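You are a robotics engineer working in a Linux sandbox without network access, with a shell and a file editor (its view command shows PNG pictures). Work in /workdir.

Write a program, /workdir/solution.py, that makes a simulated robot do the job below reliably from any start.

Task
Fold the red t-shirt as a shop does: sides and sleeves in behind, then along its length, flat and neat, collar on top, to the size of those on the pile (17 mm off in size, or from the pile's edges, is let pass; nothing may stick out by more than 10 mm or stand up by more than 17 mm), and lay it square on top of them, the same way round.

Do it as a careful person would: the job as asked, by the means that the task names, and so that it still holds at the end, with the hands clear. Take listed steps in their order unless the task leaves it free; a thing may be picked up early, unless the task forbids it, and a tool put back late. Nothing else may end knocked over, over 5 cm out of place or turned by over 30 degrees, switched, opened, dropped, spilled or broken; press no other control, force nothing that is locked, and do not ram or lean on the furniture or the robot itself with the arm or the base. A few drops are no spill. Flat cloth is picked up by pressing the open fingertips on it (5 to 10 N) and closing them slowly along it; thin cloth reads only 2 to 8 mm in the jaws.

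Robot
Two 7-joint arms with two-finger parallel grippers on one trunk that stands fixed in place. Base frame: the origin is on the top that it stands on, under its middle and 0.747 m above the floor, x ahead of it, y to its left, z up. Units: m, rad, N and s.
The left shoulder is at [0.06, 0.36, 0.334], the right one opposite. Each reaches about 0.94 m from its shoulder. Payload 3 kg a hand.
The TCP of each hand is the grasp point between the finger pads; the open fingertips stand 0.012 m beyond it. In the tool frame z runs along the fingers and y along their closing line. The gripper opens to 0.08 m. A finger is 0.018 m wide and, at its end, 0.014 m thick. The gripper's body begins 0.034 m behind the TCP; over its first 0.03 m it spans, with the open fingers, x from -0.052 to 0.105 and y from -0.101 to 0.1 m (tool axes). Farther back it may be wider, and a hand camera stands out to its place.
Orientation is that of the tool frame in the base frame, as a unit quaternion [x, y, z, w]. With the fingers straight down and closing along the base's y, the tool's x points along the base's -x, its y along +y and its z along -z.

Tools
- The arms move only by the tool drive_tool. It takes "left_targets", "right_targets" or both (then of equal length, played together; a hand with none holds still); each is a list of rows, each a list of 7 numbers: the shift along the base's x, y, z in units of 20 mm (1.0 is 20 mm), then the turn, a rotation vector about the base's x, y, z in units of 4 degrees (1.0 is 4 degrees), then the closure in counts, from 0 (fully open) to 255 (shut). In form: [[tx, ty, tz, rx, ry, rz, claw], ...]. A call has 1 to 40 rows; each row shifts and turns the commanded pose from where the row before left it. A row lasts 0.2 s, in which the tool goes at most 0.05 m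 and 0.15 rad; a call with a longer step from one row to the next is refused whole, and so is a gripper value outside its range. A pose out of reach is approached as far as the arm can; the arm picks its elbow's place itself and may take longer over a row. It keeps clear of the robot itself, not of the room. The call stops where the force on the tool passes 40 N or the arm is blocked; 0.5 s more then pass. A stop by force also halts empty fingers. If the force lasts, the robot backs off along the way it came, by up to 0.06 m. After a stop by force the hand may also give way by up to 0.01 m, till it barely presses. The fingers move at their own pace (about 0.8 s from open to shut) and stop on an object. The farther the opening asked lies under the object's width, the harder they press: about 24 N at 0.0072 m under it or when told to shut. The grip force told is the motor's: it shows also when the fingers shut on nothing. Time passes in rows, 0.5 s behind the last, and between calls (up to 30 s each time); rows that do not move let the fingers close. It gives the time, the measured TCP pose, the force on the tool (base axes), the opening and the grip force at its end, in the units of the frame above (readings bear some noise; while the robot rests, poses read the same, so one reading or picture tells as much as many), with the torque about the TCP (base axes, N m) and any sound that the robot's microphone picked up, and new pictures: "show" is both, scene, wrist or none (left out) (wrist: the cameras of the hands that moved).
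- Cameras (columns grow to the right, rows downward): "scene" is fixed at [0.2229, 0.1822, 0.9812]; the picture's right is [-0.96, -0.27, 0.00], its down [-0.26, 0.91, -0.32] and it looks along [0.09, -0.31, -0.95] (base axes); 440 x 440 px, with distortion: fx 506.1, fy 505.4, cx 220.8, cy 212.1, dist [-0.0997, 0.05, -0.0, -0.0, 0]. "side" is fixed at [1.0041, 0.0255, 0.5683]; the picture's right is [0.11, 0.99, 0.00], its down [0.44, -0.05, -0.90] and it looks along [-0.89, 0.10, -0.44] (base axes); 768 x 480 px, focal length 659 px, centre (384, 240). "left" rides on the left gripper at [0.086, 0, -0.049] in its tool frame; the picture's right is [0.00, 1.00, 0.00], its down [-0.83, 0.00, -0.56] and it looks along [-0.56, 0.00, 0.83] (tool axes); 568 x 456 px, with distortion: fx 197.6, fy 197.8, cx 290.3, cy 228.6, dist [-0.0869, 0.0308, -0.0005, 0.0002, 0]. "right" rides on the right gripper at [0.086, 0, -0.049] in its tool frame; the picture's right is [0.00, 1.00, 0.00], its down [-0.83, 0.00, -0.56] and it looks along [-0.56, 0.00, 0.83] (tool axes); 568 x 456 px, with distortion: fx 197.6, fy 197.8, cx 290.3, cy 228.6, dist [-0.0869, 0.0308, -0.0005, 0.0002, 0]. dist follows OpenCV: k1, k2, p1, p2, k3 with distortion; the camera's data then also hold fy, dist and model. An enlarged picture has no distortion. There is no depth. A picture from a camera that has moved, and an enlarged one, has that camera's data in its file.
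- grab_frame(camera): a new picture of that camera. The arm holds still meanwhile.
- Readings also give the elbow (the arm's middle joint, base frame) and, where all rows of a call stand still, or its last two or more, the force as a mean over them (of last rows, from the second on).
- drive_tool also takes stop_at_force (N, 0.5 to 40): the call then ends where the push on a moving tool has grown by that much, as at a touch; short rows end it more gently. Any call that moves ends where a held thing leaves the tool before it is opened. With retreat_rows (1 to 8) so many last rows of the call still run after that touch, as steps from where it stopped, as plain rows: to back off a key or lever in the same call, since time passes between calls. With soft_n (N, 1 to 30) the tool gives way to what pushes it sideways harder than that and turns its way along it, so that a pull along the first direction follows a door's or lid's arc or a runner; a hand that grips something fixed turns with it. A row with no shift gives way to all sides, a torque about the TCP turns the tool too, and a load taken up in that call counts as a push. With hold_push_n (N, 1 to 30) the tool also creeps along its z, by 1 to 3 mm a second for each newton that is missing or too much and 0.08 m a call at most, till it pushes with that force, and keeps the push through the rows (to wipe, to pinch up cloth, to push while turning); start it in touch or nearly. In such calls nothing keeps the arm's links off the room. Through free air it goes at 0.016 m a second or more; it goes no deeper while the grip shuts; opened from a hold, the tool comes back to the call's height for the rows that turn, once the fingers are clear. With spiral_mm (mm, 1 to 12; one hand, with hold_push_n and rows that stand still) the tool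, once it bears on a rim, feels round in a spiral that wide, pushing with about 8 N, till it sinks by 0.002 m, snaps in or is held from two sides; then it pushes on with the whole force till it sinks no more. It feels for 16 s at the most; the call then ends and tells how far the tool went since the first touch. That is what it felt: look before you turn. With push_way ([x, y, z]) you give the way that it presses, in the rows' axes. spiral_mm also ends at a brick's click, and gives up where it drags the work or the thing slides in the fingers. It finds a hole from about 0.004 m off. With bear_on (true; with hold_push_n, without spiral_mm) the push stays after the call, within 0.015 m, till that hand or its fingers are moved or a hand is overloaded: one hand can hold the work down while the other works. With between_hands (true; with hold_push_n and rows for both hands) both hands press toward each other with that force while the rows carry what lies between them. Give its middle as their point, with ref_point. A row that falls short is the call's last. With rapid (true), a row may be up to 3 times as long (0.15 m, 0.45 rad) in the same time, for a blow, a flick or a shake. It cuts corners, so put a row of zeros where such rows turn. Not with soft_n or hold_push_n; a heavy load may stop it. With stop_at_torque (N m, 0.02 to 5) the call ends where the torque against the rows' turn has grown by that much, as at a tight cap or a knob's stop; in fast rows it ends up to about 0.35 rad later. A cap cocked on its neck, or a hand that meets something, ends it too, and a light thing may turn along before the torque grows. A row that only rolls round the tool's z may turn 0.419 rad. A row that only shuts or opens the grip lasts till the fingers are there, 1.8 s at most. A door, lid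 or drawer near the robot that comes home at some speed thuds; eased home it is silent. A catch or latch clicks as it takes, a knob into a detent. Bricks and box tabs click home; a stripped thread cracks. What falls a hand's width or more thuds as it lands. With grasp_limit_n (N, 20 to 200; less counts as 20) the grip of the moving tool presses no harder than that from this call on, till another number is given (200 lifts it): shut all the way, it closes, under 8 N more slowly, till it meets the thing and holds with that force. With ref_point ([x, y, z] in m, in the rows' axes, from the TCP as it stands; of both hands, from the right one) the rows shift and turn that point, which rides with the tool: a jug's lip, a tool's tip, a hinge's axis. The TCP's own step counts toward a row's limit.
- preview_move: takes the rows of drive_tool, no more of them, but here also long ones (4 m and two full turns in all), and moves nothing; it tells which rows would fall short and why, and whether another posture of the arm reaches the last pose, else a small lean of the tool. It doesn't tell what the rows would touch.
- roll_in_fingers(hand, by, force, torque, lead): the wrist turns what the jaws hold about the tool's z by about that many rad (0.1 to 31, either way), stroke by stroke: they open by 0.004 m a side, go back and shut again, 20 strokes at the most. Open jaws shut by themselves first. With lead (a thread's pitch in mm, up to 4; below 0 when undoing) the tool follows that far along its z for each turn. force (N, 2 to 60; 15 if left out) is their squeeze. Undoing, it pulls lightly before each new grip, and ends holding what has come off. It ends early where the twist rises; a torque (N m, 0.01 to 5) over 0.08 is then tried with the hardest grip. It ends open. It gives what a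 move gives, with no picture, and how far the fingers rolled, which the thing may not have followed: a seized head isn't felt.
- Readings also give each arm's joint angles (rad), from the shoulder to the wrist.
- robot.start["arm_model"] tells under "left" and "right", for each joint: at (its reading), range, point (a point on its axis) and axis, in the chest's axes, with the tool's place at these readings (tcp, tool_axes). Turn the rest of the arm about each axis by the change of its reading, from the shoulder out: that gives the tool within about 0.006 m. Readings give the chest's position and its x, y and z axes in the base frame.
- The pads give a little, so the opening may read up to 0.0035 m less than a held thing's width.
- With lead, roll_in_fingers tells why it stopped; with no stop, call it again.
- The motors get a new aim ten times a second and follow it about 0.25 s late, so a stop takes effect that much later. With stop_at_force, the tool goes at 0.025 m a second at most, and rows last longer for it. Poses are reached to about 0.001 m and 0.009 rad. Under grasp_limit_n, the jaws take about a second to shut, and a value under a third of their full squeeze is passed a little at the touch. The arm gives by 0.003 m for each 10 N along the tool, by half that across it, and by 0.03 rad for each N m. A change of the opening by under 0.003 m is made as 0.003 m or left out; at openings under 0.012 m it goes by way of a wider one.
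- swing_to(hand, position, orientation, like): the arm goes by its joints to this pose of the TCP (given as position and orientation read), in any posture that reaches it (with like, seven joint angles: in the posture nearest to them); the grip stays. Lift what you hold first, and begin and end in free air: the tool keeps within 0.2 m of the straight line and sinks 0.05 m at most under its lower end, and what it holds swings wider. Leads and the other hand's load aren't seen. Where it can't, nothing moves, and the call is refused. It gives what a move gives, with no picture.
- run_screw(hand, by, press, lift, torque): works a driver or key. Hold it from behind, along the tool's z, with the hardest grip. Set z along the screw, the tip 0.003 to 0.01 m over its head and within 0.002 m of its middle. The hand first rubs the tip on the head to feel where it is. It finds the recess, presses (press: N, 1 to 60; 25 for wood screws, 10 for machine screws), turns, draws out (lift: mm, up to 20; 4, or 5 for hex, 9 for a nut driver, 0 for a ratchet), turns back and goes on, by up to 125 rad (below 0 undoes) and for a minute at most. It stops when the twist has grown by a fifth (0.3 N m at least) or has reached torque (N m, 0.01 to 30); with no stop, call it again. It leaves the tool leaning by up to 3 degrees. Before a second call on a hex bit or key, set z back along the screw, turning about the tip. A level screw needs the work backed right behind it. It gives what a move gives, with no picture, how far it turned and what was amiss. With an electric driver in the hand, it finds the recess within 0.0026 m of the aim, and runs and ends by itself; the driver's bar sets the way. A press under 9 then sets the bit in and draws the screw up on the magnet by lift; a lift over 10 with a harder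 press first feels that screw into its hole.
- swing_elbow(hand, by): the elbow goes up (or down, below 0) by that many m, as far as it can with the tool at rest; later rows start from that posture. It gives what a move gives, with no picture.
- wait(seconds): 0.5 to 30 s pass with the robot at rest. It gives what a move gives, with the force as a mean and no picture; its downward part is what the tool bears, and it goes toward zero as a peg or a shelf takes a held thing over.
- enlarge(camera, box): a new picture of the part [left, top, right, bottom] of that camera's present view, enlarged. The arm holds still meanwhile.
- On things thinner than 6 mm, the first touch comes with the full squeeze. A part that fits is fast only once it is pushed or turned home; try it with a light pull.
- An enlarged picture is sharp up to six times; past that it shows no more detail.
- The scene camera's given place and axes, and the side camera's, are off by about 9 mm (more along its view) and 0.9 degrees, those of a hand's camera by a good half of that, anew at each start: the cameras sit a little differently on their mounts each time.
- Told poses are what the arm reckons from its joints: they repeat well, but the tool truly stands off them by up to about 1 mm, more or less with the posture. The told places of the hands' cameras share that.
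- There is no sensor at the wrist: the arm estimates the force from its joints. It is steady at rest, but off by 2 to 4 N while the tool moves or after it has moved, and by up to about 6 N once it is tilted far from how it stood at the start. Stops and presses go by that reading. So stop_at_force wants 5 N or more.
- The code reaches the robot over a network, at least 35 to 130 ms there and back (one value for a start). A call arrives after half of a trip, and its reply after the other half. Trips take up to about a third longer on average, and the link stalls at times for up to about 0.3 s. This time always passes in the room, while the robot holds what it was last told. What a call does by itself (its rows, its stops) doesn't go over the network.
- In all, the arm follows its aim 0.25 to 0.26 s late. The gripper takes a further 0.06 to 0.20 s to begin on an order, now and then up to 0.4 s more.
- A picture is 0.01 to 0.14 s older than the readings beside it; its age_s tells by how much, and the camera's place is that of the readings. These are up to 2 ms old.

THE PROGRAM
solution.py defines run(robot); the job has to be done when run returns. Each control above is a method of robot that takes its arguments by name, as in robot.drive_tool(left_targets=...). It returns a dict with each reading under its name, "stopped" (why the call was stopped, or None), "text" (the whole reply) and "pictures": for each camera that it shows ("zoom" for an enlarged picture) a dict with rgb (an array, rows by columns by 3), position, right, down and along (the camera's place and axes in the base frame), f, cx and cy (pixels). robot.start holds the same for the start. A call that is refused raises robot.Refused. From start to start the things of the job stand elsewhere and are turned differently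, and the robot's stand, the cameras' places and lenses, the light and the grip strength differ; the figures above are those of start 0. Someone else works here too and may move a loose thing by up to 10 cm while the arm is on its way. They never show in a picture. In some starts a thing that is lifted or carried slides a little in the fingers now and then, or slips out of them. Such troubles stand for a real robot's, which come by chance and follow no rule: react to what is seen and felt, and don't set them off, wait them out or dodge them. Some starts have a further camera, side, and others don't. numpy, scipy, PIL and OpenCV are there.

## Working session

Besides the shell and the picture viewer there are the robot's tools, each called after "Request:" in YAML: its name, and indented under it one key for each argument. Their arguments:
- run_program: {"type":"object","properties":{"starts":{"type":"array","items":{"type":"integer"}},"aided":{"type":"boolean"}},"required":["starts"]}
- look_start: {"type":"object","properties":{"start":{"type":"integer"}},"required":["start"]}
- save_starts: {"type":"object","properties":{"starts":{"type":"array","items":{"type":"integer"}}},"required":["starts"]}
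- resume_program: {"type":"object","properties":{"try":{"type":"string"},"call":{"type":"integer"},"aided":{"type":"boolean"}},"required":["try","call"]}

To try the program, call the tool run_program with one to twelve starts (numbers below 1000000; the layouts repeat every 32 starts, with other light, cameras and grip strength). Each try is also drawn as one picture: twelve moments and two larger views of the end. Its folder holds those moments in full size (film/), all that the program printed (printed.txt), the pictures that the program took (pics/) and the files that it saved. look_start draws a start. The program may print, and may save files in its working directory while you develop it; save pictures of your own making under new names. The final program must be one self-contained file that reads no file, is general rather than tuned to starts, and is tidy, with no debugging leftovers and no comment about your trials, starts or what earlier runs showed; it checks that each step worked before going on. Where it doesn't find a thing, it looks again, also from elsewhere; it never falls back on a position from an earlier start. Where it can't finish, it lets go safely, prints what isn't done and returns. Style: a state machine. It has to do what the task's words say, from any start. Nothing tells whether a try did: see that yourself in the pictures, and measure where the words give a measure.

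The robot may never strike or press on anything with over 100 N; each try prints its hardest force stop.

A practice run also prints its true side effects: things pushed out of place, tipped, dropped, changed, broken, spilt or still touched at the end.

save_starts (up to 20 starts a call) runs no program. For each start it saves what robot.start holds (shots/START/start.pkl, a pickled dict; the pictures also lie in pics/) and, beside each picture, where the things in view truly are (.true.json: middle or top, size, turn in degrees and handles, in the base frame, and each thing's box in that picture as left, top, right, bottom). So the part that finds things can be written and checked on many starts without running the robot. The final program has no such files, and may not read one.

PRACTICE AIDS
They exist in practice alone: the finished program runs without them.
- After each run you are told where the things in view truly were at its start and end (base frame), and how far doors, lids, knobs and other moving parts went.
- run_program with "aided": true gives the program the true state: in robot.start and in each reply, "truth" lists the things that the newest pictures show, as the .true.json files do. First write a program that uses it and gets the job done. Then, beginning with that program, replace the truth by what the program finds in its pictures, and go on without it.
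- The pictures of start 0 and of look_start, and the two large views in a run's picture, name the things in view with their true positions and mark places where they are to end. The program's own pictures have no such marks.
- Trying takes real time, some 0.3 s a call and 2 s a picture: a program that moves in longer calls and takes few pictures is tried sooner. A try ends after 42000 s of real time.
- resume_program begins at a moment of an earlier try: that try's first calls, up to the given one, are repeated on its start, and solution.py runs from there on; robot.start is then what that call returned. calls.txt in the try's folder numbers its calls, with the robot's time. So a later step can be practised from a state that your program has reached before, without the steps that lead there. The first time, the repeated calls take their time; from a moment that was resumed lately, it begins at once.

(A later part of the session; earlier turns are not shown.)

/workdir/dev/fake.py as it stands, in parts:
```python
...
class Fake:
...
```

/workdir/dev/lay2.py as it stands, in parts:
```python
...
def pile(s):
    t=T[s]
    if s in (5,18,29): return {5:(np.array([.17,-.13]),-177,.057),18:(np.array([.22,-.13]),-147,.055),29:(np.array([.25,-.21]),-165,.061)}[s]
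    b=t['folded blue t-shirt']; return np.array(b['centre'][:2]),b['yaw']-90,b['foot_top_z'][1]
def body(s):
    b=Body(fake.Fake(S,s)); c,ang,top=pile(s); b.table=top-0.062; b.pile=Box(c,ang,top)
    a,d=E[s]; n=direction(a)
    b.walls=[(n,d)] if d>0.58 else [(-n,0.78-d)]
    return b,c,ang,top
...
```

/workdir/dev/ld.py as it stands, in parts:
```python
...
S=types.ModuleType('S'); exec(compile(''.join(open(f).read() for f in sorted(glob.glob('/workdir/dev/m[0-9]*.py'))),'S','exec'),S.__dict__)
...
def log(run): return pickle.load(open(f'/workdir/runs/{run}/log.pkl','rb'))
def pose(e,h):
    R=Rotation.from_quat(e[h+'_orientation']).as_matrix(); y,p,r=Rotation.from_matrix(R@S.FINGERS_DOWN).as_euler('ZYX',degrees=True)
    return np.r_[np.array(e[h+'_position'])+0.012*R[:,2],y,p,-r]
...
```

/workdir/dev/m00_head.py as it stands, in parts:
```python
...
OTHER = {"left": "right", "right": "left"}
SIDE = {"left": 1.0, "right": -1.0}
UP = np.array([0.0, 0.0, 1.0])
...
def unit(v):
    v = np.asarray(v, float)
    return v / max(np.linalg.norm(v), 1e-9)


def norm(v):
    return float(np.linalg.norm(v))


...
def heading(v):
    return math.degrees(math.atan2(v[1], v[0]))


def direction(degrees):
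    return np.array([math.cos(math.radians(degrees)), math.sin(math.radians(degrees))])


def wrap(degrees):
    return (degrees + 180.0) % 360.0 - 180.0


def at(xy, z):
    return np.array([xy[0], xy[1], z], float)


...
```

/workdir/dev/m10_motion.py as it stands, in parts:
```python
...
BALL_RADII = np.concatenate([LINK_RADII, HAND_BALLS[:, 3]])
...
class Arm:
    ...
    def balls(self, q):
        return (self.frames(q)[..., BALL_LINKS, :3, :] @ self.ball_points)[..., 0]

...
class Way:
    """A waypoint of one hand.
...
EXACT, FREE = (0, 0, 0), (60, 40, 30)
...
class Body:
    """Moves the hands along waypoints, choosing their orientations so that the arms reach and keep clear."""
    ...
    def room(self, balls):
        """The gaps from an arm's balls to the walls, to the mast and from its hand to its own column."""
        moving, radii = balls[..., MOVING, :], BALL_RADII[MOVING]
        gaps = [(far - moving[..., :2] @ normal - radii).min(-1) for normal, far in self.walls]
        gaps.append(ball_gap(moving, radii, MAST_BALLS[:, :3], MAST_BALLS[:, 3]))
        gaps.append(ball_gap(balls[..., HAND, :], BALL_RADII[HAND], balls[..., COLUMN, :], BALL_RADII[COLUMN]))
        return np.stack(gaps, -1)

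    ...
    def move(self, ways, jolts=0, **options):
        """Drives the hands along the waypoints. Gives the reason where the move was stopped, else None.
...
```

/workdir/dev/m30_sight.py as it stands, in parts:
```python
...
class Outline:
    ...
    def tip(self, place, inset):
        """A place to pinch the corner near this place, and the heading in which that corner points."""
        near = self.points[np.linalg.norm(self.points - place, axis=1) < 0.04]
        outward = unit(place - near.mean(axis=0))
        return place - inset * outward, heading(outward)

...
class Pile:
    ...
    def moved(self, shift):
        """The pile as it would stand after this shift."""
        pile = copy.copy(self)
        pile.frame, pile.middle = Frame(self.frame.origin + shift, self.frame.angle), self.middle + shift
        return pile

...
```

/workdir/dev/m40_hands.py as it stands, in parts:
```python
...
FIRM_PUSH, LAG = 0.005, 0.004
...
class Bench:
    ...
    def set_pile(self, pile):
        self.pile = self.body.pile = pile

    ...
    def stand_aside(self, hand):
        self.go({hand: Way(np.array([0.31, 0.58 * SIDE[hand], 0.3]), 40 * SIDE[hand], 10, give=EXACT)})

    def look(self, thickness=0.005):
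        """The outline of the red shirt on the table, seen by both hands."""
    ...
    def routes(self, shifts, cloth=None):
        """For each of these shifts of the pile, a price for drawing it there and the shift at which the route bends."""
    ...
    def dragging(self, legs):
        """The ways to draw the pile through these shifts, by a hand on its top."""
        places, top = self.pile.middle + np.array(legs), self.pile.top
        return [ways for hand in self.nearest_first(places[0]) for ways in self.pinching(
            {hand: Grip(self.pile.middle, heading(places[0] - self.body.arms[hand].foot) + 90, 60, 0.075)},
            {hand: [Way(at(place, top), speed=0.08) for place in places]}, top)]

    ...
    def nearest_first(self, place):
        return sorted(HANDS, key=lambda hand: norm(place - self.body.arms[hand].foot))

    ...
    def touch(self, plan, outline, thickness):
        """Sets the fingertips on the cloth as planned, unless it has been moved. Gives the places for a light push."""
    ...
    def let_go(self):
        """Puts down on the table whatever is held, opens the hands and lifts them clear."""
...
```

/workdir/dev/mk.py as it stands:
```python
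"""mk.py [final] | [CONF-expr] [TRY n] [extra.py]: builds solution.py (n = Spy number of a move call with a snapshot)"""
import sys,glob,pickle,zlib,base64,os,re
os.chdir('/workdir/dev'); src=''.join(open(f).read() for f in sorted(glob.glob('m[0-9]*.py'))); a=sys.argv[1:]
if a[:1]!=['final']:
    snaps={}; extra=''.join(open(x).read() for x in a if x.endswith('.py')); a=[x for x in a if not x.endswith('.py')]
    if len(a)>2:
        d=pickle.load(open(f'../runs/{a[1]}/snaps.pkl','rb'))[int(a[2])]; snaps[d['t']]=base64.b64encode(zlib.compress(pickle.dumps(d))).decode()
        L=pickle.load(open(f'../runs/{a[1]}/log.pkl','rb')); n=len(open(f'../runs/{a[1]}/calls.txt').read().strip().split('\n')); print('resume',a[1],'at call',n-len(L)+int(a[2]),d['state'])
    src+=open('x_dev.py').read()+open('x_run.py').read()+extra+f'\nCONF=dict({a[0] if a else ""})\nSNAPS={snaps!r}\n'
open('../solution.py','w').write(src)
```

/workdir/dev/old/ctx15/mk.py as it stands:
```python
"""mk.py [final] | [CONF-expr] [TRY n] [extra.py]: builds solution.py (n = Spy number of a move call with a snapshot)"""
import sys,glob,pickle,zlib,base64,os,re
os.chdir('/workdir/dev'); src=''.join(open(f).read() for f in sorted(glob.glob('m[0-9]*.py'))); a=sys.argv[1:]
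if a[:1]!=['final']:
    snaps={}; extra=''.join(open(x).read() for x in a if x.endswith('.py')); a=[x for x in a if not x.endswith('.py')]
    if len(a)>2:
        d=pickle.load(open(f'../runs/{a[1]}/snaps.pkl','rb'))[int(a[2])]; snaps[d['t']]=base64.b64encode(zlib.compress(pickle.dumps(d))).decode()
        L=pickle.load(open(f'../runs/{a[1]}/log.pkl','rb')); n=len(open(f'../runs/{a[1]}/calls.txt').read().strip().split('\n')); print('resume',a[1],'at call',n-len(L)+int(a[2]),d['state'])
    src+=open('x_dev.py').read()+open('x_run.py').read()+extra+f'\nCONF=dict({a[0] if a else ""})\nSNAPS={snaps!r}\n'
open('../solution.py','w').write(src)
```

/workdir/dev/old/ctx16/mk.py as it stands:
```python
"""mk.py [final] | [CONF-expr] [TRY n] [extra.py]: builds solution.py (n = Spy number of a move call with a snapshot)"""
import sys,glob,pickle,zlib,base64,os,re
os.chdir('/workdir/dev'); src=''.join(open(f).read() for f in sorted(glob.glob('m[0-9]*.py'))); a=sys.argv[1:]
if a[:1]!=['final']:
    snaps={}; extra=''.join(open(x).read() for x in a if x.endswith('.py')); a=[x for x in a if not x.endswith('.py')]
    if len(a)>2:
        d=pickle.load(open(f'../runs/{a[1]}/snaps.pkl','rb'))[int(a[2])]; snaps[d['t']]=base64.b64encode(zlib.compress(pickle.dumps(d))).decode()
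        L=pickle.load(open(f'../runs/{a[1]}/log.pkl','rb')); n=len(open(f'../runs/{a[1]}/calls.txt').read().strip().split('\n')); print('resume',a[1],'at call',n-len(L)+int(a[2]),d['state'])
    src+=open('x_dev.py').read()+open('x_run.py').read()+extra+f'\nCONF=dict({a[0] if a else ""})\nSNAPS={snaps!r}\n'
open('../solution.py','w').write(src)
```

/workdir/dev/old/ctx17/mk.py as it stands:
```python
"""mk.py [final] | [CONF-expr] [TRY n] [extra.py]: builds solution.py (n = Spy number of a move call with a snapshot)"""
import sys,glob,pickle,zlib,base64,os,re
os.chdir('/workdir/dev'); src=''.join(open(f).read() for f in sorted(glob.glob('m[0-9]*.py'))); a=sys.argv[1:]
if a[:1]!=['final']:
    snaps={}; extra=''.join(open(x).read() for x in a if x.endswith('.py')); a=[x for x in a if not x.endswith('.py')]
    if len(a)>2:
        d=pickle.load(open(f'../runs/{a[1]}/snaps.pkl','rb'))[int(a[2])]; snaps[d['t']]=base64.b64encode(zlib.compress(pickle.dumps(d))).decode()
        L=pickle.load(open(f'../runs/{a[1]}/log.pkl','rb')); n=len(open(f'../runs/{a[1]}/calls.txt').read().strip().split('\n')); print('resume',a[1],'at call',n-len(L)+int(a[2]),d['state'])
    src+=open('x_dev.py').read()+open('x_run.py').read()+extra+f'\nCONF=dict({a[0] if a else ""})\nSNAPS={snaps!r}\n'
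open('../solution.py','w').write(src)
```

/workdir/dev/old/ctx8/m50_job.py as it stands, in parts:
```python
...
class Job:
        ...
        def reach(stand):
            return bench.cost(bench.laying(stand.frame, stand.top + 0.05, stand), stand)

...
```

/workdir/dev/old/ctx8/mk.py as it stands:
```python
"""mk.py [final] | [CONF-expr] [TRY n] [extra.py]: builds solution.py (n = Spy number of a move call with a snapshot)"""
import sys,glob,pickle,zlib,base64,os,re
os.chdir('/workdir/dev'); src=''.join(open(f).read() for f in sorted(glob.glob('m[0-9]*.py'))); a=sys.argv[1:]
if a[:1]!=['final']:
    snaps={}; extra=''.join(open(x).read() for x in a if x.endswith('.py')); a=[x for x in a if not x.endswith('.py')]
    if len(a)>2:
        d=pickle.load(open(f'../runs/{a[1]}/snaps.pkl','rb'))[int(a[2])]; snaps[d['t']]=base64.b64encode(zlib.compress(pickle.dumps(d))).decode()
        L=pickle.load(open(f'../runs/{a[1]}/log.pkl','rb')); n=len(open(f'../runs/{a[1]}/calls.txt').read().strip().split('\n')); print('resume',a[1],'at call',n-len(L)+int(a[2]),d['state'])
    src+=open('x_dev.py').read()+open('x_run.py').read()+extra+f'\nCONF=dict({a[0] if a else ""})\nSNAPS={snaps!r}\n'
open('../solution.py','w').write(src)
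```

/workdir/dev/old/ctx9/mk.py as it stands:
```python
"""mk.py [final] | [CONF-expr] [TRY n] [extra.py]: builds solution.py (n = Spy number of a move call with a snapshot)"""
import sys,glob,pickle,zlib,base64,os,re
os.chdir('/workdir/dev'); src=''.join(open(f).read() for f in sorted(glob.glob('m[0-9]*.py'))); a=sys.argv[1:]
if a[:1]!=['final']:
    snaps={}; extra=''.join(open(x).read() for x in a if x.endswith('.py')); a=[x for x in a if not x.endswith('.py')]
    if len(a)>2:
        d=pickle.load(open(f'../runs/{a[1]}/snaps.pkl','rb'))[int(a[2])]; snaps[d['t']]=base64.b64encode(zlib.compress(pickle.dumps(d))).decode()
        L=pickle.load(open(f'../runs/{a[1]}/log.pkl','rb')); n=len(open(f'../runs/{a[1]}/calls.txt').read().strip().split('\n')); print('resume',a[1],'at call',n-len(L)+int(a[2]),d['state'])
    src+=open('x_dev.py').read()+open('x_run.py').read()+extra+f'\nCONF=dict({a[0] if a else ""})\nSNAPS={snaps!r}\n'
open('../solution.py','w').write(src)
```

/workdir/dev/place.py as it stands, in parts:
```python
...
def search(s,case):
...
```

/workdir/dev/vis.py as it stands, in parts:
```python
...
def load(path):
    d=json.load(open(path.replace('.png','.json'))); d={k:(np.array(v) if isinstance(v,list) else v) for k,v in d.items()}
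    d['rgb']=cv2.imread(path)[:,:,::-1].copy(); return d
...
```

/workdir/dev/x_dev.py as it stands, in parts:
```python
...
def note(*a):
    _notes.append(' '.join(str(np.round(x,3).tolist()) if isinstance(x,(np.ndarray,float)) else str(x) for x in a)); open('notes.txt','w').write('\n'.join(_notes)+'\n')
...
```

```bash
cd /workdir/dev; sed -n 1,22p ../runs/079_start370/notes.txt | cut -c1-250; cat t1.py; grep -n -A14 "carry t" ../runs/079_start372/notes.txt | cut -c1-330
```

```text
#0 (m0) survey t 0.0 w 0
#3 (m1) gauge t 2.7 w 4
   touch l [0.3995, 0.1, -0.0068] F[-0.4, 3.0, 1.1]
   touch r [0.4619, -0.0629, -0.0065] F[-2.0, 2.7, 0.7]
#22 (m22) align_cameras t 28.8 w 28
#33 (m31) survey t 35.2 w 38
#36 (m34) size_up t 37.9 w 41
#45 (m43) make_room t 43.5 w 49
   plan 0 cost 0.5 r [0.231, -0.126][30, 19]->[0.534, -0.348, 0.055][30, 19, 0]
STOP 68 stopped in row 3 (right hand): the force on the tool passed its limit at 97 N (the readings are from after the stop); the commanded pose is now the measured one
PRINT make_room: a move was stopped: stopped in row 3 (right hand): the force on the tool passed its limit at 97 N (the readings are from after the stop); the commanded pose is now the measured one
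#68 (m68) recover t 67.7 w 74
#70 (m70) make_room t 71.0 w 82
   plan 0 cost 0.5 r [0.231, -0.126][30, 19]->[0.534, -0.348, 0.055][30, 19, 0]
#96 (m94) inspect t 101.2 w 126
#101 (m97) draw_out t 104.1 w 130
#101 (m97) gather t 104.1 w 130
   plan 0 cost 0.2 r [0.181, 0.146][77, 0]->[0.325, 0.0, 0.033][77, 0, 0]
   press r z0.0165 y0.0000 F[-1.9, 1.0, 5.1]
   shut 0.008
#115 (m115) inspect t 130.5 w 513
#120 (m116) draw_out t 134.0 w 519
from ld import *
run=sys.argv[1]; L=log(run); a,b=map(int,sys.argv[2:4]); sn=snaps(run); tb=sn[max(sn)]['bench']['table']; print('table',tb.height)
for e in L[a-1:b]:
    if e['call']!='drive_tool': continue
    s=f"{e['n']} t{e['t']:.1f}"
    for h in S.HANDS:
        if e['kw'].get(h+'_targets'):
            P=pose(e,h); s+=f" | {h[0]} n{len(e['kw'][h+'_targets'])} {np.round(P[:2],3)} z{P[2]-tb.height:.4f} {np.round(P[3:]).astype(int)} F{e[h+'_ft_force']} o{e[h+'_opening']}"
    print(s)
71:#276 (m272) carry t 425.2 w 2891
72-   plan 0 cost 19.2 l [0.296, 0.144][-145, -20]->[0.409, -0.123, 0.076][-121, -19, 1] r [0.23, 0.069][49, -17]->[0.38, -0.219, 0.076][73, -19, -2]
73-   press l z0.0104 y0.0020 F[-1.1, 0.5, 5.4] r z0.0090 y0.0005 F[0.5, -1.2, 3.2]
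74-   shut 0.011 0.008
75-TEXT 287 right hand out of reach, approached as far as the arm can: row 2 (row 2: the arm would meet the robot's body; short by 0.026 m and 0.0 rad)
76-TEXT 288 right hand out of reach, approached as far as the arm can: row 1 (row 1: the arm would meet the robot's body; short by 0.054 m and 0.122 rad)
77-PRINT carry: a move was stopped: a hand fell short
78-#288 (m288) recover t 456.2 w 3349
79-TEXT 291 right hand out of reach, approached as far as the arm can: row 1 (row 1: the arm would meet the robot's body; short by 0.027 m and 0.0 rad)
80-TEXT 292 right hand out of reach, approached as far as the arm can: row 1 (row 1: the arm would meet the robot's body; short by 0.052 m and 0.122 rad)
81-#292 (m292) check_pile t 460.3 w 3417
82-TEXT 293 right hand out of reach, approached as far as the arm can: row 1 (row 1: the arm would meet the robot's body; short by 0.023 m and 0.087 rad)
83-TEXT 294 right hand out of reach, approached as far as the arm can: row 1 (row 1: the arm would meet the robot's body; short by 0.046 m and 0.175 rad)
84-PRINT check_pile: a move was stopped: a hand fell short
85-#294 (m294) recover t 461.9 w 3448
```

View /workdir/runs/079_start372/film.png

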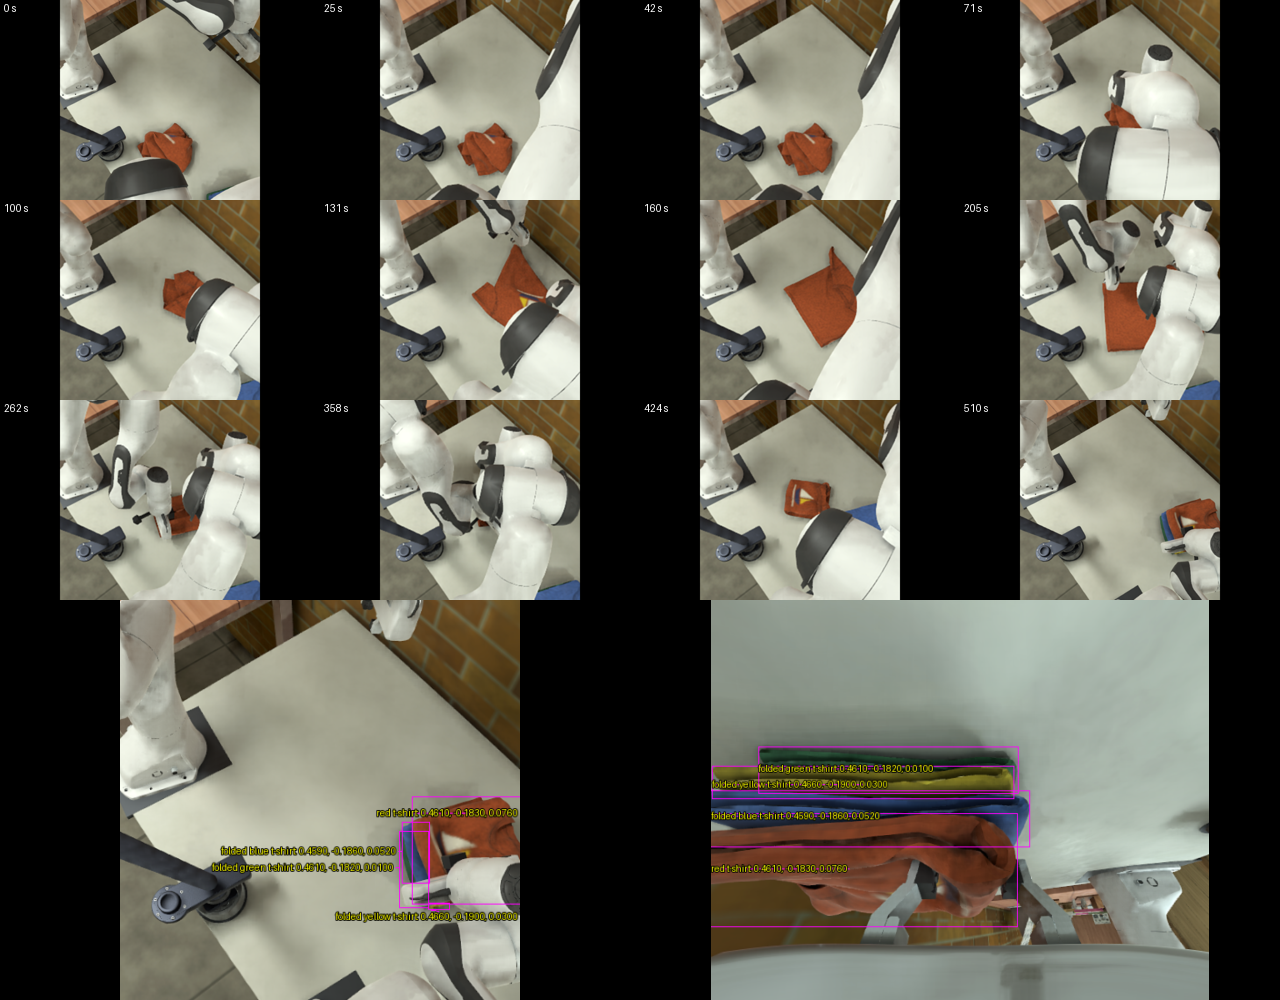

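```bash
cd /workdir/dev; python3 t1.py 079_start370 52 96 | cut -c1-150; python3 - <<'E'
from ld import *
L=log('079_start372')
for e in L[283:298]:
    if e['call'] in('drive_tool','swing_to'):
        print(e['n'],e['call'],np.round(pose(e,'right'),3),e['right_joint angles'],'L',np.round(pose(e,'left')[:3],2), np.round(e['kw'].get('right_targets',[[0]])[:2],1).tolist())
import glob,re
print(pickle.load(open(glob.glob('../shots/*/start.pkl')[0],'rb'))['arm_model']['right']['range'])
for f in sorted(glob.glob('../runs/*/log.pkl')):
    if '079_start372' in f: continue
    try: L=pickle.load(open(f,'rb'))
    except Exception: continue
    for e in L:
        for m in re.findall(r"(left|right) hand out of reach[^\n]*?\(([^)]*)\)",e.get('text','')):
            print(f[8:-8],e['n'],m[0],m[1][:70],e[m[0]+'_joint angles'])
E
```

```text
table -0.006805420452168245
52 t52.7 | r n8 [ 0.231 -0.126] z0.1515 [30 18  0] F[0.3, 1.1, 2.7] o0.0801
53 t54.6 | r n6 [ 0.226 -0.129] z0.0935 [30 19  0] F[2.4, 1.5, 1.7] o0.075
54 t55.4 | r n1 [ 0.226 -0.129] z0.0911 [30 19  0] F[1.5, 0.9, 1.6] o0.075
55 t56.2 | r n1 [ 0.226 -0.129] z0.0891 [30 19  0] F[1.3, 0.3, 1.7] o0.075
56 t57.0 | r n1 [ 0.226 -0.129] z0.0865 [30 19  0] F[1.8, -0.5, 1.1] o0.075
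57 t57.8 | r n1 [ 0.226 -0.129] z0.0837 [30 19  0] F[1.9, 0.0, 2.0] o0.075
58 t58.6 | r n1 [ 0.226 -0.129] z0.0817 [30 19  0] F[1.7, 0.1, 0.4] o0.075
59 t59.4 | r n1 [ 0.227 -0.129] z0.0791 [30 19  0] F[1.4, 0.3, 0.4] o0.075
60 t60.2 | r n1 [ 0.226 -0.129] z0.0763 [30 19  0] F[0.9, 0.0, 0.9] o0.075
61 t61.0 | r n1 [ 0.226 -0.129] z0.0741 [30 19  0] F[2.4, -0.4, 0.0] o0.075
62 t61.9 | r n1 [ 0.227 -0.129] z0.0716 [30 19  0] F[1.2, -0.7, -0.3] o0.075
63 t62.6 | r n1 [ 0.226 -0.129] z0.0687 [30 19  0] F[1.5, -0.5, -0.2] o0.075
64 t63.5 | r n1 [ 0.226 -0.129] z0.0658 [30 19  0] F[1.7, -0.8, -0.1] o0.075
65 t64.3 | r n1 [ 0.227 -0.129] z0.0645 [30 19  0] F[1.4, -0.4, 1.2] o0.075
66 t65.8 | r n1 [ 0.227 -0.128] z0.0614 [30 19  0] F[2.0, -0.7, 5.2] o0.075
67 t66.6 | r n1 [ 0.227 -0.129] z0.0602 [30 18  0] F[1.1, 1.0, 10.7] o0.075
68 t67.7 | r n25 [ 0.227 -0.129] z0.0594 [30 19  0] F[-1.2, -0.8, 8.8] o0.075
69 t69.6 | l n1 [0.31  0.581] z0.3076 [40 10  0] F[-0.6, 1.3, 0.4] o0.0399 | r n1 [ 0.227 -0.129] z0.0591 [30 19  0] F[-2.1, -1.9, 10.8] o0.0402
70 t71.0 | r n4 [ 0.222 -0.169] z0.1974 [28 27  5] F[-1.0, 2.2, 1.3] o0.0399
71 t74.3 | l n9 [0.42  0.202] z0.4464 [ 0 15  0] F[-0.7, 3.2, 0.5] o0.0399 | r n9 [ 0.42 -0.2 ] z0.4442 [ 0 15  0] F[-0.8, -1.3, 1.2] o0.0399
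76 t78.1 | l n9 [0.311 0.581] z0.3073 [40 10  0] F[-0.8, 1.9, 1.1] o0.0399
77 t80.3 | r n8 [ 0.231 -0.126] z0.1501 [30 19  0] F[0.1, 0.3, 1.6] o0.0399
78 t82.1 | r n6 [ 0.227 -0.128] z0.0919 [30 18  0] F[-0.6, 0.8, 2.2] o0.075
79 t83.0 | r n1 [ 0.227 -0.128] z0.0894 [30 18  0] F[-0.3, 0.6, 2.2] o0.075
80 t83.8 | r n1 [ 0.227 -0.128] z0.0871 [30 18  0] F[0.1, 1.2, 3.5] o0.075
81 t84.6 | r n1 [ 0.227 -0.128] z0.0839 [30 18  0] F[0.0, 1.6, 2.9] o0.075
82 t85.4 | r n1 [ 0.227 -0.128] z0.0819 [30 19  0] F[0.0, 1.4, 2.4] o0.075
83 t86.2 | r n1 [ 0.227 -0.128] z0.0791 [30 19  0] F[0.4, 0.7, 1.6] o0.075
84 t87.0 | r n1 [ 0.227 -0.128] z0.0768 [30 18  0] F[0.8, 1.4, 0.7] o0.075
85 t87.8 | r n1 [ 0.227 -0.128] z0.0741 [30 19  0] F[0.1, 1.2, 0.5] o0.075
86 t88.6 | r n1 [ 0.227 -0.128] z0.0720 [30 19  0] F[-0.5, 1.6, 0.4] o0.075
87 t89.4 | r n1 [ 0.227 -0.128] z0.0690 [30 19  0] F[0.0, 0.3, -0.1] o0.075
88 t90.2 | r n1 [ 0.227 -0.128] z0.0670 [30 19  0] F[-0.7, -0.3, -1.3] o0.075
89 t91.0 | r n1 [ 0.227 -0.128] z0.0645 [30 18  0] F[-1.0, -0.5, -0.7] o0.075
90 t91.8 | r n1 [ 0.227 -0.128] z0.0627 [30 18  0] F[0.5, -1.5, 1.6] o0.075
91 t92.6 | r n1 [ 0.227 -0.128] z0.0606 [30 18  0] F[-0.5, -0.3, 6.0] o0.075
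92 t98.2 | r n25 [ 0.531 -0.35 ] z0.0586 [30 18  0] F[-4.6, 3.6, 14.6] o0.075
93 t99.8 | r n4 [ 0.511 -0.327] z0.1544 [30  4 -2] F[-0.9, 1.0, 0.0] o0.075
94 t101.2 | r n4 [ 0.595 -0.345] z0.3111 [ 2 18  0] F[-0.4, 1.8, 1.4] o0.075
284 drive_tool [ 2.3300e-01  7.2000e-02  1.1000e-02  4.8641e+01 -1.7353e+01  1.4500e-01] [1.63, 0.531, -0.499, 2.573, -0.607, -0.234, 0.988] L [0.29 0.14 0.01] [[0.0, 0.0, -0.1, 0.0, 0.0, 0.0, 6.0]]
285 drive_tool [ 2.3300e-01  7.2000e-02  2.0000e-02  4.8831e+01 -1.7521e+01  3.7500e-01] [1.637, 0.499, -0.506, 2.585, -0.606, -0.215, 0.979] L [0.29 0.14 0.02] [[0.0, 0.0, -0.1, 0.0, 0.0, 0.0, 7.0], [0.0, 0.0, 0.0, 0.0, 0.0, 0.0, 26.0]]
286 drive_tool [  0.379  -0.218   0.077  72.391 -19.017  -2.224] [1.649, -0.991, -1.859, 2.812, -1.555, 0.604, -0.072] L [ 0.41 -0.12  0.08] [[0.0, -0.2, 1.3, 0.1, -0.3, -0.1, 255.0], [0.0, -0.2, 1.3, 0.1, -0.3, -0.1, 255.0]]
287 drive_tool [  0.379  -0.218   0.079  72.399 -18.859  -2.198] [1.642, -0.988, -1.845, 2.815, -1.543, 0.607, -0.075] L [ 0.41 -0.12  0.11] [[0.0, 0.0, 0.0, 0.0, 0.0, 0.0, 6.0], [0.0, 0.0, 1.5, 0.0, 0.0, 0.0, 6.0]]
288 drive_tool [  0.379  -0.218   0.079  72.399 -18.859  -2.198] [1.642, -0.988, -1.845, 2.815, -1.543, 0.607, -0.075] L [ 0.41 -0.11  0.12] [[0.2, 0.1, 2.7, -1.7, 0.4, -0.1, 6.0], [0.2, 0.1, 1.3, -1.7, 0.4, -0.1, 6.0]]
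289 drive_tool [  0.379  -0.218   0.079  72.399 -18.859  -2.198] [1.642, -0.988, -1.845, 2.815, -1.543, 0.607, -0.075] L [ 0.41 -0.11  0.12] [[0.0, 0.0, 0.0, 0.0, 0.0, 0.0, 128.0]]
290 drive_tool [  0.379  -0.218   0.079  72.399 -18.859  -2.198] [1.644, -0.988, -1.845, 2.815, -1.543, 0.607, -0.075] L [ 0.42 -0.07  0.2 ] [[0]]
291 drive_tool [  0.379  -0.218   0.079  72.399 -18.859  -2.198] [1.644, -0.988, -1.845, 2.815, -1.543, 0.607, -0.075] L [ 0.42 -0.07  0.2 ] [[-0.1, -0.5, 1.2, 0.0, 0.0, 0.0, 128.0], [-0.1, -0.3, 1.2, -0.8, 0.7, -1.4, 128.0]]
292 drive_tool [  0.379  -0.218   0.079  72.399 -18.859  -2.198] [1.644, -0.988, -1.845, 2.815, -1.543, 0.607, -0.075] L [ 0.42 -0.07  0.2 ] [[-0.2, -0.8, 2.5, -0.8, 0.7, -1.4, 128.0], [-0.1, -0.3, 1.2, -0.7, 0.7, -1.4, 128.0]]
293 drive_tool [  0.379  -0.218   0.079  72.399 -18.859  -2.198] [1.642, -0.988, -1.845, 2.815, -1.543, 0.607, -0.075] L [ 0.42 -0.05  0.22] [[0.1, 0.1, 1.1, -0.5, 0.1, -1.1, 128.0], [0.1, 0.1, 1.1, -0.5, 0.2, -1.1, 128.0]]
294 drive_tool [  0.379  -0.218   0.079  72.399 -18.859  -2.198] [1.642, -0.988, -1.845, 2.815, -1.543, 0.607, -0.075] L [ 0.42 -0.04  0.23] [[0.2, 0.2, 2.3, -1.0, 0.3, -2.3, 128.0], [0.1, 0.1, 1.1, -0.5, 0.2, -1.1, 128.0]]
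295 drive_tool [  0.379  -0.218   0.079  72.399 -18.859  -2.198] [1.642, -0.988, -1.845, 2.815, -1.543, 0.607, -0.075] L [ 0.42 -0.04  0.23] [[0.0, 0.0, 0.0, 0.0, 0.0, 0.0, 128.0]]
296 drive_tool [  0.379  -0.218   0.079  72.399 -18.859  -2.198] [1.642, -0.988, -1.845, 2.815, -1.543, 0.607, -0.075] L [ 0.42 -0.04  0.23] [[-0.1, -0.5, 1.2, 0.0, 0.0, 0.0, 128.0], [-0.1, -0.3, 1.2, -0.8, 0.6, -1.3, 128.0]]
297 drive_tool [  0.379  -0.218   0.079  72.399 -18.859  -2.198] [1.642, -0.988, -1.845, 2.815, -1.543, 0.607, -0.075] L [ 0.42 -0.04  0.23] [[-0.2, -0.8, 2.5, -0.8, 0.6, -1.3, 128.0], [-0.1, -0.3, 1.2, -0.7, 0.7, -1.3, 128.0]]
298 drive_tool [  0.379  -0.218   0.079  72.399 -18.859  -2.198] [1.642, -0.988, -1.845, 2.815, -1.543, 0.607, -0.075] L [ 0.42 -0.02  0.24] [[0.1, 0.1, 1.3, -0.6, 0.2, -1.3, 128.0], [0.1, 0.1, 1.3, -0.6, 0.2, -1.3, 128.0]]
[[-2.86234, 2.86234], [-1.72788, 1.72788], [-2.86234, 2.86234], [0.10472, 3.03687], [-2.86234, 2.86234], [-0.57596, 3.12414], [-3.64774, 2.07694]]
059_start68 116 left row 5: the arm would meet the other arm; short by 0.015 m and 0.035 ra [0.033, -0.171, 0.337, 2.869, 0.339, 0.134, -0.771]
062_start111 198 right row 1: the arm would meet the robot's body; short by 0.01 m and 0.0 ra [0.731, 0.543, 0.77, 2.264, 0.007, 0.62, 1.178]
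062_start111 199 right row 1: the arm would meet the robot's body; short by 0.004 m and 0.0 r [0.731, 0.543, 0.77, 2.264, 0.007, 0.62, 1.178]
062_start111 200 right row 1: the arm would meet the robot's body; short by 0.004 m and 0.0 r [0.731, 0.543, 0.77, 2.264, 0.007, 0.62, 1.178]
062_start111 201 right row 1: the arm would meet the robot's body; short by 0.004 m and 0.0 r [0.731, 0.543, 0.77, 2.264, 0.007, 0.62, 1.178]
062_start111 202 right row 1: the arm would meet the robot's body; short by 0.004 m and 0.0 r [0.731, 0.543, 0.77, 2.264, 0.007, 0.62, 1.178]
062_start111 203 right row 1: the arm would meet the robot's body; short by 0.004 m and 0.0 r [0.731, 0.543, 0.77, 2.264, 0.007, 0.62, 1.178]
062_start111 204 right row 1: the arm would meet the robot's body; short by 0.004 m and 0.0 r [0.731, 0.543, 0.77, 2.264, 0.007, 0.62, 1.178]
062_start111 205 right row 1: the arm would meet the robot's body; short by 0.004 m and 0.0 r [0.731, 0.543, 0.77, 2.264, 0.007, 0.62, 1.178]
062_start111 206 right row 1: the arm would meet the robot's body; short by 0.004 m and 0.0 r [0.731, 0.543, 0.77, 2.264, 0.007, 0.62, 1.178]
062_start111 207 right row 1: the arm would meet the robot's body; short by 0.004 m and 0.0 r [0.731, 0.543, 0.77, 2.264, 0.007, 0.62, 1.178]
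062_start111 208 right row 1: the arm would meet the robot's body; short by 0.004 m and 0.0 r [0.731, 0.543, 0.77, 2.264, 0.007, 0.62, 1.178]
062_start111 209 right row 1: the arm would meet the robot's body; short by 0.004 m and 0.0 r [0.731, 0.543, 0.77, 2.264, 0.007, 0.62, 1.178]
062_start111 210 right row 1: the arm would meet the robot's body; short by 0.004 m and 0.0 r [0.731, 0.543, 0.77, 2.264, 0.007, 0.62, 1.178]
062_start111 211 right row 1: the arm would meet the robot's body; short by 0.004 m and 0.0 r [0.731, 0.543, 0.77, 2.264, 0.007, 0.62, 1.178]
062_start111 212 right row 1: the arm would meet the robot's body; short by 0.004 m and 0.0 r [0.731, 0.543, 0.77, 2.264, 0.007, 0.62, 1.178]
062_start111 213 right row 1: the arm would meet the robot's body; short by 0.004 m and 0.0 r [0.731, 0.543, 0.77, 2.264, 0.007, 0.62, 1.178]
062_start111 214 right row 1: the arm would meet the robot's body; short by 0.004 m and 0.0 r [0.731, 0.543, 0.77, 2.264, 0.007, 0.62, 1.178]
062_start111 215 right row 1: the arm would meet the robot's body; short by 0.004 m and 0.0 r [0.731, 0.543, 0.77, 2.264, 0.007, 0.62, 1.178]
062_start111 216 right row 1: the arm would meet the robot's body; short by 0.004 m and 0.0 r [0.731, 0.543, 0.77, 2.264, 0.007, 0.62, 1.178]
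062_start111 217 right row 1: the arm would meet the robot's body; short by 0.004 m and 0.0 r [0.731, 0.543, 0.77, 2.264, 0.007, 0.62, 1.178]
062_start111 218 right row 1: the arm would meet the robot's body; short by 0.004 m and 0.0 r [0.731, 0.543, 0.77, 2.264, 0.007, 0.62, 1.178]
062_start111 219 right row 1: the arm would meet the robot's body; short by 0.004 m and 0.0 r [0.731, 0.543, 0.77, 2.264, 0.007, 0.62, 1.178]
062_start111 220 right row 1: the arm would meet the robot's body; short by 0.004 m and 0.0 r [0.731, 0.543, 0.77, 2.264, 0.007, 0.62, 1.178]
062_start111 221 right row 1: the arm would meet the robot's body; short by 0.004 m and 0.0 r [0.731, 0.543, 0.77, 2.264, 0.007, 0.62, 1.178]
062_start111 222 right row 1: the arm would meet the robot's body; short by 0.004 m and 0.0 r [0.731, 0.543, 0.77, 2.264, 0.007, 0.62, 1.178]
062_start111 223 right row 1: the arm would meet the robot's body; short by 0.004 m and 0.0 r [0.731, 0.543, 0.77, 2.264, 0.007, 0.62, 1.178]
062_start111 224 right row 1: the arm would meet the robot's body; short by 0.004 m and 0.0 r [0.731, 0.543, 0.77, 2.264, 0.007, 0.62, 1.178]
062_start111 225 right row 1: the arm would meet the robot's body; short by 0.004 m and 0.0 r [0.731, 0.543, 0.77, 2.264, 0.007, 0.62, 1.178]
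062_start111 226 right row 1: the arm would meet the robot's body; short by 0.004 m and 0.0 r [0.731, 0.543, 0.77, 2.264, 0.007, 0.62, 1.178]
062_start111 227 right row 1: the arm would meet the robot's body; short by 0.004 m and 0.0 r [0.731, 0.543, 0.77, 2.264, 0.007, 0.62, 1.178]
062_start111 237 right row 13: the arm would meet the robot's body; short by 0.007 m and 0.0  [0.93, 0.433, 0.56, 2.269, 0.433, 0.665, 1.002]
073_start160 203 right row 38: the arm would meet the other arm; short by 0.026 m and 0.105 r [-1.504, -1.133, 2.382, 0.96, 1.436, 1.227, -0.508]
077_start313 204 left row 1: the arm would meet the robot's body; short by 0.013 m and 0.0 r [1.541, 0.565, -0.201, 2.213, -0.538, 0.244, 1.407]
```

```bash
cd /workdir/dev; cat > t36.py <<'E'
"""force stops by state"""
import glob,re,sys,collections
n=collections.Counter(); F=collections.defaultdict(list)
for a in sys.argv[1:]:
  for f in sorted(glob.glob(f'../runs/{a}*/notes.txt')):
    st=None
    for l in open(f):
        if l[0]=='#' and len(l.split())>2: st=l.split()[2]
        if l.startswith('   plan'): n[st]+=1
        m=re.match(r'STOP (\d+) stopped in row (\d+) \((\w).*at (\d+) N',l)
        if m: F[st].append(f'{m[4]}({f[8:11]}/{f[17:-10]}#{m[1]}r{m[2]}{m[3]})')
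for s in n: print(s,n[s],*sorted(F[s],key=lambda x:-int(x.split('(')[0])))
E
python3 t36.py 073 074 075 076 077 078 079; python3 - <<'E'
from ld import *
import fake,glob
b=S.Body(fake.Fake(S,20))
def g(h,q):
    B=b.arms[h].balls(np.array(q)); d=np.linalg.norm(B[8:,None]-B[None,:5],axis=-1)-S.BALL_RADII[8:,None]-S.BALL_RADII[:5]; i,j=np.unravel_index(d[:,:4].argmin(),d[:,:4].shape); return round(d[:,:4].min(),3),int(i+8),int(j)
q=[1.642, -0.988, -1.845, 2.815, -1.543, 0.607, -0.075]
print(g('right',q)); B=b.arms['right'].balls(np.array(q)); print(B[:18].round(2).tolist(), b.room(B).round(3))
R=[]
for f in sorted(glob.glob('../runs/07[3-9]*/log.pkl')):
    L=pickle.load(open(f,'rb')); r=[(*g(h,e[h+'_joint angles']),f[8:-8],e['n'],e[h+'_joint angles']) for e in L if e['call'] in('drive_tool','swing_to') for h in S.HANDS]
    if r: R.append(min(r))
for r in sorted(R)[:8]: print(r)
E
```

```text
draw_out 132 56(076/262#262r3r) 52(076/262#263r3r) 48(074/194#51r5r) 47(076/262#261r1r)
spread 221 54(079/369#122r3l) 51(073/175#141r6r) 51(078/321#325r2r) 50(079/383#513r2l) 49(074/194#70r6r) 49(076/273#77r6r) 49(078/321#324r4r) 49(079/383#512r4l) 48(078/340#189r6l) 48(079/367#79r2r) 48(079/367#269r6l) 47(078/321#406r5r) 47(078/321#407r2r) 47(079/367#78r4l) 47(079/369#121r3l)
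slide 226 61(079/375#110r6r) 54(074/205#84r1l) 50(074/205#86r2l) 47(074/205#85r4l)
smooth 150 67(077/316#153r1l) 67(079/383#958r2l) 62(077/316#152r2l) 62(079/383#959r1l) 60(078/332#107r5r) 60(078/332#108r1r) 55(076/262#451r7r) 53(078/346#142r4r) 52(076/262#450r9r) 52(079/383#957r4l) 49(077/316#150r10l) 49(077/316#151r7l) 48(073/169#161r5l) 48(077/293#167r12r) 48(078/332#106r12r) 48(078/332#747r16r) 48(079/359#145r10r) 48(079/370#177r16r) 47(073/171#112r12r) 47(074/194#135r2l) 47(079/359#144r8r) 47(079/383#956r13l) 46(077/309#144r17r) 46(078/327#326r17l)
fold_side 122 54(079/370#911r3r) 49(078/323#157r4r) 46(079/370#910r2r)
fold_length 61
carry 47
pat 431
gather 31
fetch_pile 25 63(079/367#402r3l) 58(079/363#243r3l) 44(079/366#293r2l) 42(078/330#238r3l) 42(078/332#228r3r) 40(079/363#242r3l) 40(079/367#401r3l) 40(079/372#262r3r)
turn_round 6
return_pile 17
make_room 18 97(079/370#68r3r) 40(077/316#67r3l)
(np.float64(0.026), 11, 3)
[[0.06, -0.36, 0.08], [0.06, -0.36, 0.2], [0.01, -0.36, 0.33], [0.11, -0.36, 0.33], [0.07, -0.49, 0.42], [0.07, -0.57, 0.47], [0.17, -0.61, 0.53], [0.15, -0.65, 0.45], [0.27, -0.57, 0.42], [0.24, -0.48, 0.36], [0.34, -0.51, 0.36], [0.25, -0.41, 0.31], [0.37, -0.45, 0.3], [0.27, -0.34, 0.26], [0.39, -0.39, 0.25], [0.36, -0.3, 0.31], [0.37, -0.28, 0.27], [0.37, -0.26, 0.21]] [0.199 0.284 0.132]
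(np.float64(-0.007), 11, 3, '079_start383', 203, [-1.97, 0.237, 2.644, 3.046, 0.99, -0.075, -1.204])
(np.float64(0.001), 11, 2, '078_start332', 207, [2.752, 0.15, -1.494, 2.897, 1.323, -0.012, -0.379])
(np.float64(0.018), 11, 3, '079_start359', 291, [1.079, -0.55, -1.73, 2.925, -0.737, 0.422, -1.108])
(np.float64(0.021), 24, 0, '078_start346', 157, [0.204, 0.264, 0.401, 2.981, -0.08, 0.532, 0.194])
(np.float64(0.026), 11, 3, '079_start372', 287, [1.642, -0.988, -1.845, 2.815, -1.543, 0.607, -0.075])
(np.float64(0.033), 11, 2, '077_start303', 170, [2.361, 0.218, -0.794, 2.862, 1.716, -0.25, 0.745])
(np.float64(0.033), 12, 2, '076_start271', 326, [0.703, -0.379, -1.541, 2.899, -0.648, 0.817, -2.168])
(np.float64(0.033), 12, 2, '079_start363', 271, [0.939, -1.272, -1.391, 2.791, -1.403, 1.346, -0.867])
```

```bash
cd /workdir/dev; cat > t37.py <<'E'
"""drags of the pile"""
from ld import *
import re
for a in sys.argv[1:]:
  for f in sorted(glob.glob(f'../runs/{a}*/notes.txt')):
    run=f[8:-10]; st=[(int(l.split()[0][1:]),l.split()[2]) for l in open(f) if l[0]=='#' and len(l.split())>2]; L=None
    for (n,s),(m,_) in zip(st,st[1:]):
        if s in('make_room','fetch_pile') and m>n:
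            L=L or log(run); prev=None
            for e in L[n:m]:
                if e['call']!='drive_tool': continue
                for h in S.HANDS:
                    r=e['kw'].get(h+'_targets')
                    if r and len(r)>3 and prev and len(prev['kw'].get(h+'_targets') or [])==1:
                        r=np.array(r); P=pose(prev,h); k=int(np.argmax(np.abs(r[:,:2]).sum(1)>.1)); d=S.heading(r[k,:2]); x=re.search(r'at (\d+) N',e['stopped'] or '')
                        print(run[:3],run[9:],s[:4],h[0],'r',round(S.norm(P[:2]-[.06,.36*S.SIDE[h]]),2),'pitch',round(P[4]),'dir-yaw',round(S.wrap(d-P[3])),'dir-out',round(S.wrap(d-S.heading(P[:2]-[.06,.36*S.SIDE[h]]))),'dz',round(20*r[0,2],1),'F0',prev[h+'_ft_force'][2],'F1',e[h+'_ft_force'],'STOP '+x[1] if x else '')
                prev=e
E
python3 t37.py 076 077 078 079 | sort -k10 -n | cut -c1-140
```

```text
079 369 fetc l r 0.43 pitch 16 dir-yaw -118 dir-out -139 dz -5.0 F0 2.3 F1 [-1.0, 6.4, 11.8] 
079 375 fetc l r 0.34 pitch 11 dir-yaw -94 dir-out -106 dz -5.6 F0 4.5 F1 [-1.1, 5.5, 12.5] 
077 315 fetc l r 0.29 pitch 23 dir-yaw -89 dir-out -118 dz -6.0 F0 5.1 F1 [-1.1, 4.8, 13.5] 
079 366 fetc l r 0.27 pitch 24 dir-yaw -88 dir-out -112 dz -5.4 F0 5.3 F1 [0.2, -0.8, 4.2] STOP 44
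079 366 fetc l r 0.27 pitch 24 dir-yaw -88 dir-out -113 dz -5.9 F0 8.3 F1 [-4.9, 6.5, 11.3] 
076 261 make r r 0.25 pitch 30 dir-yaw -79 dir-out -89 dz -2.9 F0 5.7 F1 [0.6, 6.9, 5.6] 
078 330 fetc l r 0.29 pitch 16 dir-yaw -78 dir-out -91 dz -5.9 F0 2.1 F1 [-0.3, -1.5, 4.5] STOP 42
077 306 make r r 0.28 pitch 21 dir-yaw -75 dir-out -102 dz -5.4 F0 7.4 F1 [-5.5, 2.1, 11.2] 
077 293 make r r 0.25 pitch 30 dir-yaw -72 dir-out -82 dz -6.1 F0 4.8 F1 [0.1, 4.1, 8.2] 
078 349 make r r 0.23 pitch 30 dir-yaw -70 dir-out -78 dz -6.0 F0 12.0 F1 [-2.3, 3.9, 14.9] 
077 303 fetc l r 0.21 pitch 32 dir-yaw -66 dir-out -63 dz -5.9 F0 2.4 F1 [-1.0, 5.7, 6.4] 
079 370 make r r 0.29 pitch 18 dir-yaw -66 dir-out -90 dz -5.3 F0 10.7 F1 [-1.2, -0.8, 8.8] STOP 97
079 370 make r r 0.29 pitch 18 dir-yaw -66 dir-out -91 dz -5.8 F0 6.0 F1 [-4.6, 3.6, 14.6] 
079 367 fetc l r 0.21 pitch 32 dir-yaw -65 dir-out -63 dz -6.0 F0 3.3 F1 [-2.1, 0.8, 6.2] STOP 40
079 363 fetc l r 0.24 pitch 30 dir-yaw -63 dir-out -74 dz -6.0 F0 3.3 F1 [-0.8, -0.7, 2.9] STOP 40
077 299 fetc l r 0.24 pitch 30 dir-yaw -62 dir-out -74 dz -5.0 F0 13.1 F1 [-1.2, 9.1, 20.5] 
078 340 make r r 0.42 pitch 3 dir-yaw -61 dir-out -79 dz -4.9 F0 6.7 F1 [-2.2, 2.4, 12.5] 
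078 332 make r r 0.43 pitch 2 dir-yaw -55 dir-out -67 dz -5.8 F0 4.4 F1 [-4.7, 2.7, 9.4] 
078 321 fetc l r 0.25 pitch 26 dir-yaw -51 dir-out -70 dz -5.1 F0 7.7 F1 [2.1, 7.3, 13.3] 
076 267 fetc l r 0.24 pitch 30 dir-yaw -41 dir-out -58 dz -3.0 F0 3.1 F1 [-1.0, -0.1, 2.3] 
078 337 make l r 0.37 pitch 9 dir-yaw 34 dir-out 41 dz -5.1 F0 10.8 F1 [-4.7, -6.2, 16.8] 
077 316 make l r 0.32 pitch 13 dir-yaw 50 dir-out 55 dz -6.1 F0 15.4 F1 [1.1, 0.7, 5.5] STOP 40
079 380 make l r 0.32 pitch 13 dir-yaw 50 dir-out 55 dz -5.1 F0 7.5 F1 [-2.7, -4.8, 16.8] 
077 309 fetc r r 0.26 pitch 28 dir-yaw 64 dir-out 85 dz -6.0 F0 6.1 F1 [0.8, -2.9, 9.7] 
079 372 fetc r r 0.25 pitch 28 dir-yaw 67 dir-out 83 dz -5.8 F0 5.5 F1 [-1.2, -0.2, 6.7] STOP 40
079 369 make l r 0.37 pitch 8 dir-yaw 70 dir-out 83 dz -6.1 F0 3.9 F1 [2.9, -2.8, 8.7] 
078 332 fetc r r 0.35 pitch 9 dir-yaw 75 dir-out 102 dz -5.3 F0 8.7 F1 [-0.5, -10.6, 16.5] 
078 340 fetc r r 0.25 pitch 29 dir-yaw 75 dir-out 92 dz -6.1 F0 6.7 F1 [-2.4, -4.5, 13.0] 
078 332 fetc r r 0.36 pitch 9 dir-yaw 76 dir-out 103 dz -5.9 F0 8.9 F1 [-2.1, -2.9, 6.0] STOP 42
078 346 fetc r r 0.28 pitch 20 dir-yaw 79 dir-out 102 dz -6.1 F0 6.4 F1 [-2.9, -6.2, 11.4] 
079 359 fetc r r 0.35 pitch 11 dir-yaw 80 dir-out 93 dz -5.9 F0 7.7 F1 [-5.2, -5.9, 20.1] 
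078 327 fetc r r 0.34 pitch 11 dir-yaw 81 dir-out 93 dz -5.8 F0 7.4 F1 [1.8, -5.3, 9.7] 
076 262 make l r 0.27 pitch 24 dir-yaw 84 dir-out 110 dz -3.1 F0 2.1 F1 [1.1, -2.7, 2.3] 
079 379 make l r 0.25 pitch 27 dir-yaw 89 dir-out 97 dz -5.8 F0 10.1 F1 [-0.4, -6.7, 14.5] 
077 315 make l r 0.25 pitch 30 dir-yaw 93 dir-out 111 dz -5.9 F0 2.8 F1 [0.1, -9.5, 15.0] 
079 366 make l r 0.29 pitch 21 dir-yaw 94 dir-out 114 dz -5.2 F0 7.4 F1 [6.8, -5.2, 21.5] 
078 332 fetc r r 0.56 pitch 0 dir-yaw 134 dir-out 140 dz -5.1 F0 7.3 F1 [4.0, -3.1, 11.6] 
```

```bash
cd /workdir/dev; cat > c13.py <<'E'
def go(job):
    b=job.bench; body=job.body; s=job.survey
    while s.__name__!='make_room': s=s()
    cloth=b.look(); h=b.nearest_first(b.pile.middle)[0]; out=unit(b.pile.middle-body.arms[h].foot)
    ring=np.array([0.06*direction(a) for a in range(0,360,15)]); shift=ring[np.argmin(b.routes(ring,cloth)[0]+100*np.abs(ring@out))]
    b.stand_aside(OTHER[h])
    for i in range(18):
        v='ABC'[(i//2)%3]; sh=shift*(1-2*(i%2))
        try:
            plan=body.plan(b.dragging((sh/2,sh))); (hand,tip),=b.touch(plan,None,0.004).items(); w=plan.ways[hand][2]; tip=tip-FIRM_PUSH*UP; u=at(unit(sh),0)
            W=lambda p,**k:Way(p,w.yaw,w.pitch,w.roll,EXACT,**k)
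            ways={'A':[W(tip)],'B':[W(tip,rows=2),Way(rows=2),W(tip+.002*u),W(tip+.006*u),W(tip+.014*u)],'C':[W(tip,rows=2),Way(rows=2)]}[v]+[W(tip+at(sh,0),speed=.08)]
            st=body.move({hand:ways}); note('DRAG',v,hand,round(w.pitch),body.last[hand+'_ft_force'],re.findall(r'row \d+|\d+ N',st or ''))
            got=body.tip(hand)[:2]-tip[:2]; b.set_pile(b.pile.moved(got))
            body.move({hand:[Way(body.tip(hand)+0.03*UP)]})
        except Trouble as e: note('PRINT',e); b.let_go()
E
python3 mk.py "go=go" c13.py
```

```text
(no output)
```

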